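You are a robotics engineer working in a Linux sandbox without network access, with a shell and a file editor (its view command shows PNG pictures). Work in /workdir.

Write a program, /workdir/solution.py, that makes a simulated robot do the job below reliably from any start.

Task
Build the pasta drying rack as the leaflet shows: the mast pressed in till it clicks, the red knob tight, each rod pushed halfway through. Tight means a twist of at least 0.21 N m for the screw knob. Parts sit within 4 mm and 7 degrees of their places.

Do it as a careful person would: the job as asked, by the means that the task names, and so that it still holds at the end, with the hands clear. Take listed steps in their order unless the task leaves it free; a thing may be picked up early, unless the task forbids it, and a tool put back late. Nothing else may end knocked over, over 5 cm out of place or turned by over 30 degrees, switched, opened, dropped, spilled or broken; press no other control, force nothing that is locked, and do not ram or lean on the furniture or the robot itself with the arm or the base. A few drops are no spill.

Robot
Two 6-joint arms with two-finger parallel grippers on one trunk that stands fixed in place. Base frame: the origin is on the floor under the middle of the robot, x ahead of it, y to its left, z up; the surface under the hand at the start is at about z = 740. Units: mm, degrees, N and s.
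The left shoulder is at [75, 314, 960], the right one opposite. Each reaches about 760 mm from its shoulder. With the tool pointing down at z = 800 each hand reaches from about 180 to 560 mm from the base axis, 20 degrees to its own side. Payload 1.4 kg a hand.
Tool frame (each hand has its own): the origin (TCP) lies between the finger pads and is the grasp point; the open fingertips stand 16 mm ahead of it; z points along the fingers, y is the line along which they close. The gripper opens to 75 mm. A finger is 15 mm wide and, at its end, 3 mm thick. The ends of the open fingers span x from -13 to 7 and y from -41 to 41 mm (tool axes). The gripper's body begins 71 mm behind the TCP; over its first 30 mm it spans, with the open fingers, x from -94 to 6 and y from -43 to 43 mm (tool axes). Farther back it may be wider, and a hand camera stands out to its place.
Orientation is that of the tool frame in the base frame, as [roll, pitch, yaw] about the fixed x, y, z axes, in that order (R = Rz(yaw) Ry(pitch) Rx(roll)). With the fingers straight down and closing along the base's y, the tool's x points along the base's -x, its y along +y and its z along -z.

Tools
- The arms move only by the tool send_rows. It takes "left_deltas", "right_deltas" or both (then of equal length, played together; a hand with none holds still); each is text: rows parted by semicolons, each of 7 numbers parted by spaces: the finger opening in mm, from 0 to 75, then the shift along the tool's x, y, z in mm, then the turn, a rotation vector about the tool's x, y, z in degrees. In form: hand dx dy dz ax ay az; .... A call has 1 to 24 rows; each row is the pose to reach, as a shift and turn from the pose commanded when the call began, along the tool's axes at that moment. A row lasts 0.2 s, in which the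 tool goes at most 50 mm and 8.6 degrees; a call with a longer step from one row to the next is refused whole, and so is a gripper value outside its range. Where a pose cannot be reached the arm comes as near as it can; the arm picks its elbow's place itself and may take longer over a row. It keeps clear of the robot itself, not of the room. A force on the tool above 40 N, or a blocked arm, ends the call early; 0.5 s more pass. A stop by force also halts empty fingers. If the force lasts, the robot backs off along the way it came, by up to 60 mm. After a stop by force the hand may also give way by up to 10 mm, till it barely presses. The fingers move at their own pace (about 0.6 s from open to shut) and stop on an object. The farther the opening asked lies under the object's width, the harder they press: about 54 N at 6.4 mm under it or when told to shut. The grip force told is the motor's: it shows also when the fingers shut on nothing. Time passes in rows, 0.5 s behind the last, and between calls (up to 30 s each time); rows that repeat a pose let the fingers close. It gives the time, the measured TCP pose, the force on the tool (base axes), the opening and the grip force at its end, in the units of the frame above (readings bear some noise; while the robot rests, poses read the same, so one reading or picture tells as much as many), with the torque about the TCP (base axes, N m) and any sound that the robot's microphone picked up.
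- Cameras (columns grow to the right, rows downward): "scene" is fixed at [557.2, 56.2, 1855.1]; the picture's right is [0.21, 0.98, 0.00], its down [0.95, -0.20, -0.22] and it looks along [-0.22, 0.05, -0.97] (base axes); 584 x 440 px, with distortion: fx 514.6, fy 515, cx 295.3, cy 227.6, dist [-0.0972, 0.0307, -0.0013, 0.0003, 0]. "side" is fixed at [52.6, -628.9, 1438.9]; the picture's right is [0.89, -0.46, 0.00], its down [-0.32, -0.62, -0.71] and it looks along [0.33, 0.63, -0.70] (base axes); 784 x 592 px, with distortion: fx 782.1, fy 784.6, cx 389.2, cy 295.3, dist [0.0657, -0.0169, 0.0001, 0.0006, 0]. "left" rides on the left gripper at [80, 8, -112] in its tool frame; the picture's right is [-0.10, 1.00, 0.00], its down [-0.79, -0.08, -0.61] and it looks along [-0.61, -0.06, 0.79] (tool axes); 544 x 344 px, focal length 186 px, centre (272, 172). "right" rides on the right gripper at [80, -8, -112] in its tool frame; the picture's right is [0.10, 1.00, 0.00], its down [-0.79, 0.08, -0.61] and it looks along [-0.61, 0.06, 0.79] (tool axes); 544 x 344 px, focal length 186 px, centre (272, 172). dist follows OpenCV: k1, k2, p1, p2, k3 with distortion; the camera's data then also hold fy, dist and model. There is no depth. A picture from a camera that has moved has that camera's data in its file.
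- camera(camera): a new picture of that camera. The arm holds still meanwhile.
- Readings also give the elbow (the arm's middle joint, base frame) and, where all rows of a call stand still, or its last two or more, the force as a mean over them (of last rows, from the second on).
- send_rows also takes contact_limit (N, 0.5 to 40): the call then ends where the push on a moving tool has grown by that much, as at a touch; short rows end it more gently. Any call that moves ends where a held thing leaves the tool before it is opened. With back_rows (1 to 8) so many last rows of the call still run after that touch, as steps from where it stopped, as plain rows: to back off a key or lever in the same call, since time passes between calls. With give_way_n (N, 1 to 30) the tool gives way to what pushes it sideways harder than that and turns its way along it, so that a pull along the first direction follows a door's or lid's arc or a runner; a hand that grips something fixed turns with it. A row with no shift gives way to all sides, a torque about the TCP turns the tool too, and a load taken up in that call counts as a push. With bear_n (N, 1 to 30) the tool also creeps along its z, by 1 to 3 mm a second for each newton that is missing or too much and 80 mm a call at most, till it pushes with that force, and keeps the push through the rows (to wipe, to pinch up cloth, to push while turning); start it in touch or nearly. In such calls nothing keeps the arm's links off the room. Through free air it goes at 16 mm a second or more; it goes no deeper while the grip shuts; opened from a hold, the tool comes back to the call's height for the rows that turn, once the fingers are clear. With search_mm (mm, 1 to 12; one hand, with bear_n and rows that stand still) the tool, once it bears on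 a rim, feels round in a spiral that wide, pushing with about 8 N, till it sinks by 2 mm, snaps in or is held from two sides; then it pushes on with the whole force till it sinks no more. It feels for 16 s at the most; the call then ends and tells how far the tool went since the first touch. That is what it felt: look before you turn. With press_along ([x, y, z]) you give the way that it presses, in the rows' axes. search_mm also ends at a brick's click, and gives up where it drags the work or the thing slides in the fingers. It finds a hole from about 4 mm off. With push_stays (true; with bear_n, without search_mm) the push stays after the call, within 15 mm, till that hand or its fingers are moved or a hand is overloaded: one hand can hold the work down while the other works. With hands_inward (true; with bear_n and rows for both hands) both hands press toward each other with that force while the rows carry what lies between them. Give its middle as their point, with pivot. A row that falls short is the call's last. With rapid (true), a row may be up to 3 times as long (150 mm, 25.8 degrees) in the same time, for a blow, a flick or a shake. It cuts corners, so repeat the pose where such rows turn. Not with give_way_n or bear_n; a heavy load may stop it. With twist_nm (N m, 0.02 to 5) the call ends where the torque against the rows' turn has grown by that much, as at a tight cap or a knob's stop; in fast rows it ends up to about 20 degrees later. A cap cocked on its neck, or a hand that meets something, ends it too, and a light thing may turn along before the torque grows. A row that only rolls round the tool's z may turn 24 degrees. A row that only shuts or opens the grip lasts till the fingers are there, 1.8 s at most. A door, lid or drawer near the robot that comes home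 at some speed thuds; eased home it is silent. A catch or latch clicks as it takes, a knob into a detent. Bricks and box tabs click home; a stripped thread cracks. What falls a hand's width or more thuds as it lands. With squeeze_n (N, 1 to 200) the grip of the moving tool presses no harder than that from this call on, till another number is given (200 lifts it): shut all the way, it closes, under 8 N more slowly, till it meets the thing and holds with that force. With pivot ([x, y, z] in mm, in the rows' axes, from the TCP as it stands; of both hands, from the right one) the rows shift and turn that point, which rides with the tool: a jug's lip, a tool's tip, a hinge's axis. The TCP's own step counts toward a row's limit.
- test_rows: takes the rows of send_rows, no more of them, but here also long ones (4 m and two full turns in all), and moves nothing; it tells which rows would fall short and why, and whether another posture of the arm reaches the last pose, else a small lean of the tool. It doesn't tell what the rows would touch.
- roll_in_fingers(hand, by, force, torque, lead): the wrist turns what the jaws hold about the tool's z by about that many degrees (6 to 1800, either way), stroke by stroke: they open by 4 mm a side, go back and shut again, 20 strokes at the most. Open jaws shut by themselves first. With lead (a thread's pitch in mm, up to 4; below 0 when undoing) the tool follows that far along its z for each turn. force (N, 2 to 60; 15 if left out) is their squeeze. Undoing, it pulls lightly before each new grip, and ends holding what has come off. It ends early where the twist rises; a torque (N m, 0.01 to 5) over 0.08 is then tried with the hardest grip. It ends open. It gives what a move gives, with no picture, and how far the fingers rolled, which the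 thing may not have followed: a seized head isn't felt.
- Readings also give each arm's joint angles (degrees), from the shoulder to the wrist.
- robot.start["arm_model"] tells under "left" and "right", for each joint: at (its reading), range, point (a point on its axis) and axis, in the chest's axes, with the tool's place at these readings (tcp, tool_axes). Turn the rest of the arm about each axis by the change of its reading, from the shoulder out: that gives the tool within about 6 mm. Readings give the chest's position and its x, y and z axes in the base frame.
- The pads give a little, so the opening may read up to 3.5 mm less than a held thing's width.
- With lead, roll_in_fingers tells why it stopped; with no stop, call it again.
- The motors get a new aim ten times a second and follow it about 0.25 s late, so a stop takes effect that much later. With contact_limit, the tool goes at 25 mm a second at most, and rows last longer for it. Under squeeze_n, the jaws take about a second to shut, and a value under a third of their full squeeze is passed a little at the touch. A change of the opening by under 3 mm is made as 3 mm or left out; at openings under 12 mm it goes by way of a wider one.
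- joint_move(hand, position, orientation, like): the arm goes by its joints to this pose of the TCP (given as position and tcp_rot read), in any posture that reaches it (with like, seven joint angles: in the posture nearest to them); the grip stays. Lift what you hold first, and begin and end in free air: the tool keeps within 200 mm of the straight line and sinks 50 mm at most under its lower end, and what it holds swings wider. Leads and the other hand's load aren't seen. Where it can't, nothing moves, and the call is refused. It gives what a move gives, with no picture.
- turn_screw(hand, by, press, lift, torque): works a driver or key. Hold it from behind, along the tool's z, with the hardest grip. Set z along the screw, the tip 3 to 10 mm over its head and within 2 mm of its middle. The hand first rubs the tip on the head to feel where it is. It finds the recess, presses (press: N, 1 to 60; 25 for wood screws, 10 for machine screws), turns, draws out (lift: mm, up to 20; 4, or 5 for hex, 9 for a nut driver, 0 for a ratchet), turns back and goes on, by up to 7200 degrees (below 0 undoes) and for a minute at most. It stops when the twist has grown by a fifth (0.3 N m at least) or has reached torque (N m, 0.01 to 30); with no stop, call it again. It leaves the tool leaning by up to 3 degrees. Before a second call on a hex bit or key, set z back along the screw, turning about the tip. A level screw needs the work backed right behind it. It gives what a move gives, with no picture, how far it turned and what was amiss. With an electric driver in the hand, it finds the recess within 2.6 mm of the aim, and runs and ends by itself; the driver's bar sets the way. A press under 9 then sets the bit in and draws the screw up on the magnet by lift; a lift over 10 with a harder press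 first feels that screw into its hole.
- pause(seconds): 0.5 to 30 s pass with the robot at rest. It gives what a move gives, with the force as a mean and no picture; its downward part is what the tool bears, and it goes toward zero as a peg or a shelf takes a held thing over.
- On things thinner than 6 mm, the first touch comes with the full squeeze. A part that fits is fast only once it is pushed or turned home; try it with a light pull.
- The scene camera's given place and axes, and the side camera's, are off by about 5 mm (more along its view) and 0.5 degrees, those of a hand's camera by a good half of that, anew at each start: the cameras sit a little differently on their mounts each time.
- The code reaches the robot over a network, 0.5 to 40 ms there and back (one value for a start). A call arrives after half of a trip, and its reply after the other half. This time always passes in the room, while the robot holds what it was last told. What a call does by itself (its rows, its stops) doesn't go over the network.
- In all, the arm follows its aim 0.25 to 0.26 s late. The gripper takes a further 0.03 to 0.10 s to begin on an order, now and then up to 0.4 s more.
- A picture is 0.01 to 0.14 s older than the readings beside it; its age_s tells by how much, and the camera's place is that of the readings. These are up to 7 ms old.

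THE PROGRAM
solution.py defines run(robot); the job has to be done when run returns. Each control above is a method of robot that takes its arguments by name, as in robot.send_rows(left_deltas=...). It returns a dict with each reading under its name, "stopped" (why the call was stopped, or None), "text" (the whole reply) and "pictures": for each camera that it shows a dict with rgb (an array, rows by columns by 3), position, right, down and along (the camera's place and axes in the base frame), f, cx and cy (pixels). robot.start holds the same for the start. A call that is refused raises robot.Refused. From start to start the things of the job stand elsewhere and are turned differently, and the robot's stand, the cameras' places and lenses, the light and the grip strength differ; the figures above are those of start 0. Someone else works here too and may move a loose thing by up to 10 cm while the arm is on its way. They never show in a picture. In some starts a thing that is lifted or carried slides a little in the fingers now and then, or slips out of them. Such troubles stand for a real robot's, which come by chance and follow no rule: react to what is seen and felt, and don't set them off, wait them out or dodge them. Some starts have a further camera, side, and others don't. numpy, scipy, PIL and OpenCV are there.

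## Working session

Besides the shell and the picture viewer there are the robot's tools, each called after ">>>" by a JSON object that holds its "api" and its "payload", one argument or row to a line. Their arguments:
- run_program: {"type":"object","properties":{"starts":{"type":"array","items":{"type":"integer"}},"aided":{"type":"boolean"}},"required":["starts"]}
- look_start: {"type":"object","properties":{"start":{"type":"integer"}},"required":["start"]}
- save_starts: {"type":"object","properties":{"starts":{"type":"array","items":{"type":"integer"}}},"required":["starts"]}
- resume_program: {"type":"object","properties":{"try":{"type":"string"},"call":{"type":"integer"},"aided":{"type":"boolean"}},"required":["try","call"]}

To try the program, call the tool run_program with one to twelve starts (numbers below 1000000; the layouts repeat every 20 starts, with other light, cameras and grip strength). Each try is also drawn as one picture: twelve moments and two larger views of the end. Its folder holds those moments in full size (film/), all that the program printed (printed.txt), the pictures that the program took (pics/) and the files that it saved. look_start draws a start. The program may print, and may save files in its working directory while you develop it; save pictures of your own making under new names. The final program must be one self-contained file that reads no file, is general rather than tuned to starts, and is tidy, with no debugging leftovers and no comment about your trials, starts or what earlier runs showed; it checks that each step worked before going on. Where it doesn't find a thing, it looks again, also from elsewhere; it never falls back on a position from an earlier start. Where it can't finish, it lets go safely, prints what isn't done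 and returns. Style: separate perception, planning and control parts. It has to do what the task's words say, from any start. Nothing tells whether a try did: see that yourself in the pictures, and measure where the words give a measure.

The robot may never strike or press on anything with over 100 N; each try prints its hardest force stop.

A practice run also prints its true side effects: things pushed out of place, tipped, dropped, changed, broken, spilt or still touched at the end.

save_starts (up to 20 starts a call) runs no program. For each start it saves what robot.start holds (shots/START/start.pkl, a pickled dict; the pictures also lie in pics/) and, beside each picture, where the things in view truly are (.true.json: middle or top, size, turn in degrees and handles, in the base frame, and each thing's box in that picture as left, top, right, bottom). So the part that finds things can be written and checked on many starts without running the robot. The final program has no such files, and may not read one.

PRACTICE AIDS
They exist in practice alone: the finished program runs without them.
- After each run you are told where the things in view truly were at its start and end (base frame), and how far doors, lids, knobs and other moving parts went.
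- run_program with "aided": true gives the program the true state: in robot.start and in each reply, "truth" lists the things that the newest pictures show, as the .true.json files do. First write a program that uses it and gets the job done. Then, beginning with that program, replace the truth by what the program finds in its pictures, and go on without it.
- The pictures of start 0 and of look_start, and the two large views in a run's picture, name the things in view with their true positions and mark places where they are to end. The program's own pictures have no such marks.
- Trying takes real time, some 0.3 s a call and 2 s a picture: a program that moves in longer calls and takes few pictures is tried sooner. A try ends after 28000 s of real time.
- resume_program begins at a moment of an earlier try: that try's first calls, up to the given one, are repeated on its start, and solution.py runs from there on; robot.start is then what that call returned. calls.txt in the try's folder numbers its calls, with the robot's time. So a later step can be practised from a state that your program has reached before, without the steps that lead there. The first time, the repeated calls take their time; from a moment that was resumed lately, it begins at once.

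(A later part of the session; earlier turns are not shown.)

```bash
cd /workdir && wc -l src/*.py && cat src/h_control.py
```

```text
   176 src/a_geometry.py
   161 src/b_parts.py
   193 src/c_arm.py
   431 src/d_vision.py
   181 src/e_finder.py
   166 src/f_room.py
   475 src/g_grasps.py
   239 src/h_control.py
   228 src/i_bench.py
   333 src/j_skills.py
   277 src/k_mating.py
   157 src/l_job.py
  3017 total


# =====================================================================================
# Control: the robot, its soft arms and its cameras
# =====================================================================================

class Setback(Exception):
    """A step didn't go as planned; it may be tried afresh."""


class Unplannable(Setback):
    """No clear way was found; nothing has moved."""


class Stopped(Setback):
    """The arm was blocked."""


class Slipped(Setback):
    """The held part has left the fingers."""


def read_pose(readings, side):
    pose = shift(*readings[side + "_position"])
    pose[:3, :3] = Rotation.from_euler("xyz", readings[side + "_tcp_rot"], degrees=True).as_matrix()
    return pose


def read_motors(readings, side):
    """The motors' angles, from their own readings and that of the tool's pose, since both are rounded."""
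    read, sign = readings[side + "_joint angles"], -1 if side == "left" else 1
    motors = np.array([sign * read[0], read[1], read[3], read[4], sign * (read[5] - 90), sign * read[6]])
    poses, weights = SHOULDERS[side] @ links(motors), np.repeat((0.4, 0.9), 3)
    effect = weights[:, None] * joint_effects(poses, poses[6, :3, 3])
    return motors + np.linalg.solve(effect.T @ effect + np.eye(6), effect.T @ (weights * difference(read_pose(readings, side), poses[6])))


class Friction:
    """Learns how far each motor trails its aim: by a bias, and by a drag against the way that it goes."""

    def __init__(self):
        self.surplus, self.covariance = np.zeros((6, 2)), np.tile(np.diag([0.25, 0.2]) ** 2, (6, 1, 1))

    def lag(self, motors, ways):
        usual = JOINT_FRICTION + LOAD_FRICTION * np.abs(weight_torques(motors))
        return self.surplus[:, 0] + ways * (usual + self.surplus[:, 1])

    def forget(self, travel):
        kept = np.exp(-travel / 70)
        self.surplus *= kept
        self.covariance = self.covariance * kept ** 2 + Friction().covariance * (1 - kept ** 2 + 0.02)

    def learn(self, motors, ways, lag):
        """Takes in the lag of the joints that have just gone their ways (1 or -1; 0 for the others)."""
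        rows = np.column_stack([np.abs(ways), ways])
        spread = np.einsum("jab,jb->ja", self.covariance, rows)
        gain = spread / ((spread * rows).sum(1, keepdims=True) + 0.15 ** 2)
        self.surplus += gain * np.clip(lag - self.lag(motors, ways), -0.7, 0.7)[:, None]
        self.covariance -= gain[:, :, None] * spread[:, None]


class Arm:
    """Moves one arm in true joint angles. Its aims lead the motors by their friction and by the push that is wanted."""

    STEP_SCATTER = np.array([0.1, 0.2, 0.2, 0.15, 0.12, 0.15])

    def __init__(self, rig, side):
        self.rig, self.side, self.hand, self.friction = rig, side, Hand(side), Friction()
        rig.estimator.add(self.hand.parent, (6, 4, 4, 0.5, 0.7, 0.3))
        rig.estimator.add(self.hand, Hand.ERROR_SIGMA)
        self.hand.set_motors(read_motors(rig.readings, side))
        self.aim = self.hand.motors
        mount = inverse(read_pose(rig.readings, side)) @ given_pose(rig.readings["pictures"][side])
        self.camera = rig.estimator.add(Frame(mount, self.hand), (1.8, 1.8, 2.2, 0.3, 0.3, 0.3))
        self.opening, self.width, self.held, self.lifted = MAX_OPENING, MAX_OPENING, None, False

    @property
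    def lag(self):
        return self.aim - self.hand.motors

    def take_readings(self, readings):
        motors = read_motors(readings, self.side)
        moved = np.abs(motors - self.hand.motors)
        self.hand.trail = np.where(moved > 0.15, -np.sign(self.aim - motors), self.hand.trail)
        lag, band = self.aim - motors - self.carrying(self.hand.angles), 1.3 * self.friction.lag(motors, np.array([[-1], [1]]))
        self.hand.strain = JOINT_STIFFNESS * (np.clip(lag, band[0] - 0.2, band[1] + 0.2) + motors - self.aim)
        if moved.max() > 0.12:
            self.rig.estimator.fade(self.hand, moved.max())
            self.friction.forget(moved[1:].max())
        self.hand.set_motors(motors)
        self.hand.opening = readings[self.side + "_grip_width"]

    def send(self, aims, **options):
        """Sends the motors through the aims, one a row, with rows put in where a step is too long."""
        aims = np.vstack([self.aim, np.clip(aims, JOINT_RANGES[:, 0] + 0.3, JOINT_RANGES[:, 1] - 0.5)])
        aims[1:, 2] = np.maximum(aims[1:, 2], STRAIGHT_ELBOW)
        counts = np.ceil(self._strides(aims) / 1.15 + 1e-6).astype(int)
        aims = np.vstack([np.linspace(a, b, count + 1)[1:] for a, b, count in zip(aims, aims[1:], counts)])
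        for chunk in np.array_split(aims, -(-len(aims) // 24)):
            local = inverse(links(self.aim)[6]) @ links(chunk)[:, 6]
            rows = np.hstack([local[:, :3, 3], Rotation.from_matrix(local[:, :3, :3]).as_rotvec(degrees=True)])
            text = ";".join(f"{self.opening:.1f} " + " ".join(f"{value:.4f}" for value in row) for row in rows)
            self.aim = chunk[-1]
            reply = self.rig.call("send_rows", **{self.side + "_deltas": text}, **options)
            if reply["stopped"] or any("out of reach" in key for key in reply):
                self.anchor()
                if not reply["stopped"]:
                    self.hand.barred.append(self.hand.angles)
                    raise Setback("out of reach")
                raise (Slipped if self.held and self.hand.opening < self.width - 6 else Stopped)(str(reply["stopped"]))
        return reply

    def _strides(self, postures):
        """The steps between postures, as shares of a brisk row."""
        poses = links(postures)[:, 6]
        local = inverse(poses[:-1]) @ poses[1:]
        return np.max([np.linalg.norm(local[:, :3, 3], axis=1) / 40, np.abs(np.diff(postures, axis=0)).max(1) / 9,
                       np.degrees(Rotation.from_matrix(local[:, :3, :3]).magnitude()) / 7], axis=0)

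    def anchor(self):
        """Makes the aim known again after the robot has changed it, by a move to where the tool is."""
        readings, self.aim = self.rig.readings, self.hand.motors
        with contextlib.suppress(self.rig.robot.Refused):
            self.rig.call("joint_move", hand=self.side, position=readings[self.side + "_position"],
                          orientation=readings[self.side + "_tcp_rot"], like=readings[self.side + "_joint angles"])

    def lead(self, angles, force=(0, 0, 0), point=(0, 0, 0), torque=(0, 0, 0)):
        """How far the aims must lead for the tool to exert a force (N) at a point (tool frame) and a torque (N m)."""
        jacobian = self.hand.jacobian(angles, place(self.hand.pose_at(angles), point))
        return (np.degrees(jacobian[:3]).T @ force / 1000 + jacobian[3:].T @ torque) / JOINT_STIFFNESS

    def pushing(self, force, point=(0, 0, 0), torque=(0, 0, 0)):
        return functools.partial(self.lead, force=np.asarray(force, float), point=point, torque=np.asarray(torque, float))

    def carrying(self, angles):
        """The lead that bears the load's weight."""
        if not self.held or not self.lifted:
            return np.zeros(6)
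        return self.lead(angles, EZ * WEIGHTS[self.held.kind], place(self.held.offset, self.held.shape.middle))

    def aim_for(self, angles, ways, push=None):
        """The aim that takes the joints, going their ways, to true angles. push(angles) gives the lead for a push."""
        motors = self.hand.motors + self.hand.motors_for(angles) - self.hand.motors_for(self.hand.angles)
        return motors + self.friction.lag(motors, ways) + self.carrying(angles) + (push(angles) if push else 0)

    def follow(self, waypoints, pace=1.0, push=None, rest=1, free=True, **options):
        """Goes through true joint angles, easing in and out. If it goes free of all touch, it learns the friction."""
        hand, waypoints = self.hand, np.vstack([self.hand.angles, waypoints])
        if np.isnan(waypoints).any():
            raise Setback("out of reach")
        fine = np.vstack([waypoints[:1]] + [np.linspace(a, b, 9)[1:] for a, b in itertools.pairwise(waypoints)])
        along = np.r_[0, np.cumsum(self._strides(fine) + 1e-9)]
        count = int(np.ceil(along[-1] / pace + min(2.0, 4 * along[-1] / pace)))
        speeds = np.minimum(np.minimum(np.arange(count) + 0.7, np.arange(count)[::-1] + 0.5), 2.2)
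        angles = np.column_stack([np.interp(np.cumsum(speeds) / speeds.sum() * along[-1], along, joint) for joint in fine.T])
        aims, start, ways = [], hand.motors, np.zeros(6)
        for before, after in itertools.pairwise([hand.angles, *angles]):
            ways = np.clip(ways + (after - before) / 0.08, -1, 1)
            aims.append(self.aim_for(after, ways, push))
        self.ways = ways  # dev
        wanted = aims[-1] - self.friction.lag(hand.motors_for(angles[-1]), ways) - self.carrying(angles[-1])  # dev
        reply = self.send(aims + aims[-1:] * rest, **options)
        if free and not push and slackness(hand.angles) < 1.5:
            ways = np.trunc(ways)
            slid = (ways * (hand.motors - start) > 0.1) | (np.abs(hand.motors - start) > 3)
            stuck = ways * (self.lag - self.carrying(hand.angles) - self.friction.lag(hand.motors, ways)) > 0
            self.friction.learn(hand.motors, ways * (slid | stuck), self.lag - self.carrying(hand.angles))
        trace(self, start, wanted, free and not push)  # dev
        return reply

    def line(self, pose, pace=0.5, **options):
        """Takes the tool straight to a pose."""
        start = self.hand.pose
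        miss = difference(pose, start)
        count = int(max(np.linalg.norm(miss[:3]) / 12, np.linalg.norm(miss[3:]) / 4)) + 1
        return self.follow(self.hand.angles_for(np.array([blend(start, pose, (k + 1) / count) for k in range(count)])), pace, **options)

    def trim(self, pose, point, tolerances, axes=None, tries=4):
        """Brings a point of the tool to where it is when the tool has the pose, by the finer joints where they can.

        The tolerances are along and about the axes. Tells whether they were met.
        """
        weights = np.kron(np.eye(2), np.eye(3) if axes is None else axes[:3, :3].T) / np.asarray(tolerances, float)[:, None]
        for attempt in range(tries + 1):
            miss = weights @ difference(pose @ shift(*point), self.hand.pose @ shift(*point))
            note('    trim', attempt, miss * tolerances, level=2)  # dev
            if np.abs(miss).max() < 1 or attempt == tries:
                break
            effect = weights @ self.hand.jacobian(self.hand.angles, place(self.hand.pose, point))
            options = []
            for used in np.array(list(itertools.product((0, 1), repeat=6))[1:]):
                change = np.linalg.solve(effect.T @ effect * np.outer(used, used) + 0.1 * np.eye(6), used * (effect.T @ miss))
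                scatter = (effect ** 2).sum(0) @ (used * self.STEP_SCATTER ** 2)
                options.append((((effect @ change - miss) ** 2).sum() + 0.1 * change @ change + 0.6 * scatter, change))
            self.follow([self.hand.angles + min(options, key=lambda option: option[0])[1]], rest=0)
        return np.abs(miss).max() < 1

    def slacken(self):
        """Sets the aims so that the arm pushes on nothing."""
        self.send([self.aim_for(self.hand.angles, np.zeros(6))])

    def set_opening(self, opening, **options):
        self.opening = opening
        self.send([self.aim] * 2, **options)


class Rig:
    """The robot with all that is known of its arms and cameras."""

    def __init__(self, robot):
        self.robot, self.readings, self.estimator = robot, dict(robot.start), Estimator()
        self.arms = {side: Arm(self, side) for side in SHOULDERS}
        self.cameras, self.casts, self.heard = {}, {}, ""
        for name in ("scene", *self.arms):
            data = robot.start["pictures"][name]
            self.casts[name] = colour_cast(data["rgb"])
            self.cameras[name] = (self.arms[name].camera if name in self.arms
                                  else self.estimator.add(Frame(given_pose(data)), (4, 4, 8, 0.45, 0.45, 0.45)))
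        self.blanks = {name: self.picture(name, robot.start["pictures"][name]).blank() for name in self.cameras}

    def other(self, arm):
        return self.arms["left" if arm.side == "right" else "right"]

    def call(self, name, **arguments):
        reply = getattr(self.robot, name)(**arguments)
        self.readings.update(reply)
        self.heard += str(reply.get("heard", ""))
        for arm in self.arms.values():
            arm.take_readings(self.readings)
        return reply

    def picture(self, name, data=None):
        data = data or self.robot.camera(camera=name)["pictures"][name]
        return self.screened(Picture(self.cameras[name], data, self.casts[name]))

    def screened(self, picture):
        """The picture, with the robot as it now stands in the way of its view."""
        picture.screens = [STAND] + [body for arm in self.arms.values() for body in arm_bodies(arm.hand)]
        return picture
```

```bash
cd /workdir && cat src/k_mating.py
```

```text
# =====================================================================================
# Control: putting parts together
# =====================================================================================

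SEATED_SIGMA = np.array([0.3, 0.3, 0.5, 0.4, 0.4, 1.0])
FOOT_DRAG, FOOT_SPREAD = 7.0, 75.0
PITCH, LEAST_TWIST, AIMED_TWIST, IDLE_TWIST = 1.25, 0.21, 0.42, 0.05
PECKS = 1.6 * np.array([(0, 0), (0, 0), (0, 1), (0, -1), (0, 0), (1, 0), (-1, 0), (0, 2), (0, -2)])


class Fitter(Worker):
    """The skills that join parts."""

    def __init__(self, robot):
        super().__init__(robot)
        self.eyes = []

    def approach(self, arm, socket):
        """Takes the held part to the start of its way home, and has the other hand watch. Gives that way."""
        plan = self.delivery(arm, socket)
        if not plan:
            raise Setback(f"the {arm.held.kind} sits badly in the fingers")
        joint = Joint(arm.held, socket, plan)
        self.bench.jolt(0.7, 0.5)
        note('approach', arm.held.kind, arm.side, plan.score, 'stop', joint.stop, joint.tool(0)[:3, 3], joint.tool(0)[:3, 2])  # dev
        self.go(arm, arm.hand.angles_for(joint.tool(joint.length)), sweep=[joint.tool(joint.stop), joint.tool(joint.depth)])
        self.eyes = self.watch(arm, joint)
        return joint

    def look(self, arm):
        """Measures the held part and the rack. Tells whether the pictures showed the part."""
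        for _ in range(2):
            found = self.inspect(arm, *self.eyes)
            if self.bench.rack and sees(found, *self.bench.rack):
                return sees(found, arm.held)
            self.bench.jolt(2, 2)
        for foot in self.bench.loose("foot"):
            self.bench.lose(foot)
        raise Setback("the rack has been moved")

    def align(self, arm, joint):
        """Brings the part's nose to just before its hole, by looking and trimming in turn."""
        tolerances = np.array([0.5, 0.5, 1.5, 1, 1, 8 if joint.part.kind in ROUND else 1])
        for looks in range(5):
            seen = self.look(arm)
            note('  align', seen, joint.left - joint.depth, joint.miss, np.sqrt(np.diag(self.bench.doubt(joint))[:2]))  # dev
            near = joint.left < joint.depth + 7
            if near and seen and (np.abs(joint.miss) < tolerances * (1 + looks / 4)).all():
                return
            expected = near and seen and (np.abs(joint.miss) < 3 * tolerances).all()
            if not near:
                lefts = np.linspace(min(joint.left, joint.length) - 4, joint.depth + 5, 4)
                arm.follow(arm.hand.angles_for(np.array([joint.tool(left) for left in lefts])), 0.35)
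            if arm.trim(joint.tool(joint.depth + 3.5), joint.tip, tolerances * (1 + looks / 6), joint.pose(0), 5) and expected:
                return

    def push_on(self, arm, joint, step, force, rest=1):
        """Aims a step farther along the way, with a push. Gives how far the part went."""
        before, push = joint.left, arm.pushing(joint.way * force, joint.tip)
        arm.line(joint.tool(max(before - step, joint.stop - 1.5)), 0.2, push=push, free=False, rest=rest)
        note('  push %.1f N' % force, 'left', joint.left, joint.miss, arm.lag)  # dev
        return before - joint.left

    def advance(self, arm, joint, strongest, till=0.0, stride=25):
        """Moves the part along its way, to the stop if nothing else is said. Tells whether it got there."""
        force, till = 0.0, max(till, joint.stop)
        while joint.left > till + 1.5:
            step = min(7 if joint.left > joint.depth - 4 else stride, joint.left - till + 1.5)
            share = self.push_on(arm, joint, step, force) / step
            if (share < 0.3 and force >= strongest) or (joint.sideways and np.linalg.norm(joint.miss[3:5]) > 4.5):
                return False
            force = min(strongest, force + 1.5 * (share < 0.35) + 0.75 * (0.35 <= share < 0.65 and step > 12))
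        return True

    def ease_back(self, arm, joint, left):
        arm.slacken()
        arm.line(joint.tool(left), 0.2, free=False)
        self.bench.jolt(0.7, 0.5)

    def enter(self, arm, joint):
        """Sets the held part's nose into its hole: by light pecks where the pictures show the hole, then round about."""
        axes = np.eye(2)
        for number, peck in enumerate(PECKS):
            if number and not peck.any():
                self.eyes = self.watch(arm, joint, elsewhere=True) if number > 1 else self.eyes
                axes = np.linalg.eigh(self.bench.doubt(joint)[:2, :2])[1]
            joint.aside = axes @ peck
            self.align(arm, joint)
            inside = self.advance(arm, joint, 1.5 if joint.sideways else 3, joint.depth - 9)
            joint.aside = np.zeros(2)
            if not inside and not joint.sideways:
                self.look(arm)
                inside = joint.left < joint.depth - 2.5 and np.abs(joint.miss[:2]).max() < 1.6
            if inside:
                return
            note('  stuck at', joint.left - joint.depth, joint.miss)  # dev
            self.ease_back(arm, joint, joint.depth + 4)
        raise Setback(f"the {joint.part.kind} doesn't go in")

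    @contextlib.contextmanager
    def backing_out(self, arm, joint):
        """After a setback, takes the part back out the way it came, if it is still held."""
        try:
            yield
        except Setback:
            if arm.held and arm.hand.opening > arm.width - 5:
                arm.slacken()
                lefts = np.linspace(min(joint.left, joint.length - 1), joint.length, 12)[1:]
                arm.follow(arm.hand.angles_for(np.array([joint.tool(left) for left in lefts])), 0.2, free=False)
                self.bench.jolt(2, 2)
            raise

    def mount(self, kind, socket, drive):
        """Fetches a part, sets it into its hole and has it driven home and let go. Gives its joint."""
        arm = self.fetch(kind, socket)
        joint = self.approach(arm, socket)
        with self.backing_out(arm, joint):
            self.enter(arm, joint)
            drive(arm, joint)
        return joint

    def release(self, arm, joint, sigma=SEATED_SIGMA, left=0.0):
        """Lets go of the part, which is taken to have so much of its way left, and makes sure that it hasn't fallen off."""
        part, bench, joint.grip = joint.part, self.bench, inverse(joint.part.offset)
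        self.let_go(arm, joint.base)
        self.estimator.restart(part, joint.pose(left), sigma, joint.base)
        with contextlib.suppress(Setback):
            self.withdraw(arm)
        found = bench.observe(arm.side, *self.eyes)
        note('released', part.kind, joint.left, joint.miss, np.array([one.support(part) for one in found]).ravel())  # dev
        if not sees(found, part):
            bench.lose(part)
            self.look_round(thorough=False)
            if part in bench.lies:
                raise Setback(f"the {part.kind} has fallen off")
            bench.astray.discard(part)
            self.estimator.restart(part, joint.pose(left), sigma, joint.base)

    def press(self, arm, joint):
        """Presses the mast in till it clicks, and lets go."""
        self.rig.heard = ""
        with contextlib.suppress(Stopped):
            for force in (8, 14, 18, 22, 25, 28):
                self.push_on(arm, joint, 1, force, rest=3)
                if self.rig.heard:
                    break
        if not self.rig.heard:
            raise Setback("the mast doesn't click")
        self.release(arm, joint, (0.2, 0.2, 0.5, 0.15, 0.15, 0.5))

    def lower(self, arm, joint):
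        """Takes a part down the mast as far as the hand has room, and lets go."""
        with contextlib.suppress(Slipped):
            if not self.advance(arm, joint, 4.5) and joint.left > joint.stop + 4:
                raise Setback(f"the {joint.part.kind} sticks on the mast")
        self.release(arm, joint)

    def start_thread(self, arm, joint):
        """Lets the held knob down to where its thread begins, gives it a first turn and lets go."""
        self.advance(arm, joint, 3)
        axis, tool = joint.pose(joint.left), joint.tool(joint.left)
        tools = np.array([axis @ rot_z(angle) @ inverse(axis) @ tool for angle in np.linspace(0, -FIRST_STROKE, 9)[1:]])
        angles = arm.hand.angles_for(tools)
        arm.follow(angles[np.minimum.accumulate(arm.hand.leeway(angles)) > 1], 0.6, arm.pushing(-2 * EZ, joint.tip), free=False)
        self.look(arm)
        self.release(arm, joint, (0.3, 0.3, 1, 0.5, 0.5, 0), joint.left)

    def centre(self, arm, joint):
        """Pushes a rod on till the pictures show it halfway through, and lets go. Where it binds, it is eased back a little."""
        for _ in range(4):
            if self.advance(arm, joint, 2.25, 10, 20):
                break
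            self.ease_back(arm, joint, min(joint.left + 6, joint.depth - 6))
            self.look(arm)
        else:
            raise Setback("the rod sticks in its hole")
        for looks in range(5):
            self.bench.jolt(0.7, 0.5)
            self.look(arm)
            note('  rod at', joint.left, joint.miss)  # dev
            if abs(joint.left) < 1.3 + looks / 5:
                break
            arm.line(joint.tool(0), 0.2, push=arm.pushing(joint.way * np.sign(joint.left) * looks / 3, joint.tip), free=False)
        self.release(arm, joint, (0.4, 0.4, 2, 0.8, 0.8, 0), joint.left)

    def recentre(self, joint):
        """Takes a rod that is off its middle by the grip that it was set with, and sets it right."""
        arm, rod = self.rig.arms[joint.side], joint.part
        tools = rod.pose @ joint.grip @ np.array([shift(0, 0, -way) for way in np.linspace(0, HOVER, 4)])
        if self.bench.room(arm, other_arm=False).clearance(arm.hand.angles_for(tools), open_width(10)).min() < -1:
            raise Setback("the hand has no room at the rod")
        self.go(arm, arm.hand.angles_for(tools[-1]), open_width(10), tools)
        self.bench.observe(arm.side)
        arm.line(rod.pose @ joint.grip, 0.35)
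        self.close_on(arm, rod.pose @ joint.grip, 10, "rod")
        self.hold(arm, rod)
        self.eyes = ["scene"]
        try:
            self.centre(arm, joint)
        finally:
            if arm.held:
                self.let_go(arm, joint.base)

    def grip_knob(self, arm, knob, tool):
        arm.trim(tool, (0, 0, 8), (2, 2, 1.5, 3, 3, 3), tries=2)
        arm.set_opening(0)
        if not 27 < arm.hand.opening < 35:
            arm.set_opening(MAX_OPENING)
            raise Setback("the fingers missed the knob")

    def turn_back(self, arm, knob, stroke, azimuth):
        """Opens the fingers and takes them round the knob to the azimuth."""
        arm.slacken()
        arm.opening = open_width(32)
        now = stroke.azimuths[0] + wrapped(heading(arm.hand.pose[:3, 2]) - stroke.azimuths[0])
        arm.follow(arm.hand.angles_for(stroke.tools(knob, np.linspace(now, azimuth, 14)[1:])), 1.1)

    def run_down(self, arm, knob, stroke):
        """One brisk stroke. Tells whether it went through without much of a twist."""
        self.turn_back(arm, knob, stroke, stroke.azimuths[0])
        tools, before = stroke.tools(knob), heading(arm.hand.pose[:3, 2])
        self.grip_knob(arm, knob, tools[0])
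        try:
            arm.follow(arm.hand.angles_for(tools[1:]), 1.1, free=False, twist_nm=0.3)
            return True
        except Stopped:
            return False
        finally:
            knob.offset = shift(0, 0, PITCH * wrapped(heading(arm.hand.pose[:3, 2]) - before) / 360) @ knob.offset
            self.estimator.loosen(knob, (0, 0, 0.25, 0, 0, 0))

    def draw_tight(self, arm, knob, stroke):
        """One slow stroke, where the arm feels the twist best, up to the twist aimed at. Gives the twist that was reached."""
        middle = np.clip(bearing(arm.side, knob.middle), stroke.azimuths[-1] + 20, stroke.azimuths[0] - 20)
        azimuths = np.arange(min(middle + 28, stroke.azimuths[0]), max(middle - 29, stroke.azimuths[-1]), -4.0)
        self.turn_back(arm, knob, stroke, azimuths[0])
        tools, twists = stroke.tools(knob, azimuths), [0.0]
        self.grip_knob(arm, knob, tools[0])
        for tool in tools[1:]:
            arm.follow([arm.hand.angles_for(tool)], 0.4, free=False, rest=2)
            twists.append(self.rig.readings[arm.side + "_torque"][2] - IDLE_TWIST)
            if np.mean(twists[-2:]) > AIMED_TWIST:
                break
        note('  twists', np.array(twists))  # dev
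        return np.mean(twists[-2:])

    def slide(self, foot, plan, goal):
        """Takes the standing mast and slides the rack till the foot is at the goal."""
        arm, bench = self.rig.arms[plan.side], self.bench
        self.go(arm, arm.hand.angles_for(foot.pose @ plan.grip @ shift(0, 0, -HOVER)), open_width(plan.width),
                [foot.pose @ plan.grip, goal @ plan.grip])
        if not self.confirm(arm, foot):
            raise Setback("the rack has been moved")
        arm.line(foot.pose @ plan.grip)
        self.close_on(arm, foot.pose @ plan.grip, plan.width, "mast")
        grip, drag = inverse(foot.pose) @ arm.hand.pose, FOOT_DRAG
        for _ in range(16):
            miss = difference(goal, foot.pose)
            flow = np.r_[miss[:2], np.radians(miss[5]) * FOOT_SPREAD]
            length, before = np.linalg.norm(flow), foot.pose
            note('  slide', miss, drag)  # dev
            if length < 7:
                break
            flow *= drag / length
            push = arm.pushing((*flow[:2], 0), inverse(grip)[:3, 3], EZ * flow[2] * FOOT_SPREAD / 1000)
            target = blend(foot.pose, goal, min(1, 45 / length))
            arm.line(target @ grip, 0.2, push=push, free=False)
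            bench.lay(foot, bench.lies[foot], arm.hand.pose @ inverse(grip))
            short = difference(target, foot.pose)
            drag = np.clip(drag + 0.25 * np.r_[short[:2], np.radians(short[5]) * FOOT_SPREAD] @ flow / drag, 0, 16)
        arm.slacken()
        bench.lay(foot, bench.lies[foot], arm.hand.pose @ inverse(grip))
        arm.set_opening(open_width(plan.width))
        self.withdraw(arm)
        self.confirm(arm, foot)
```

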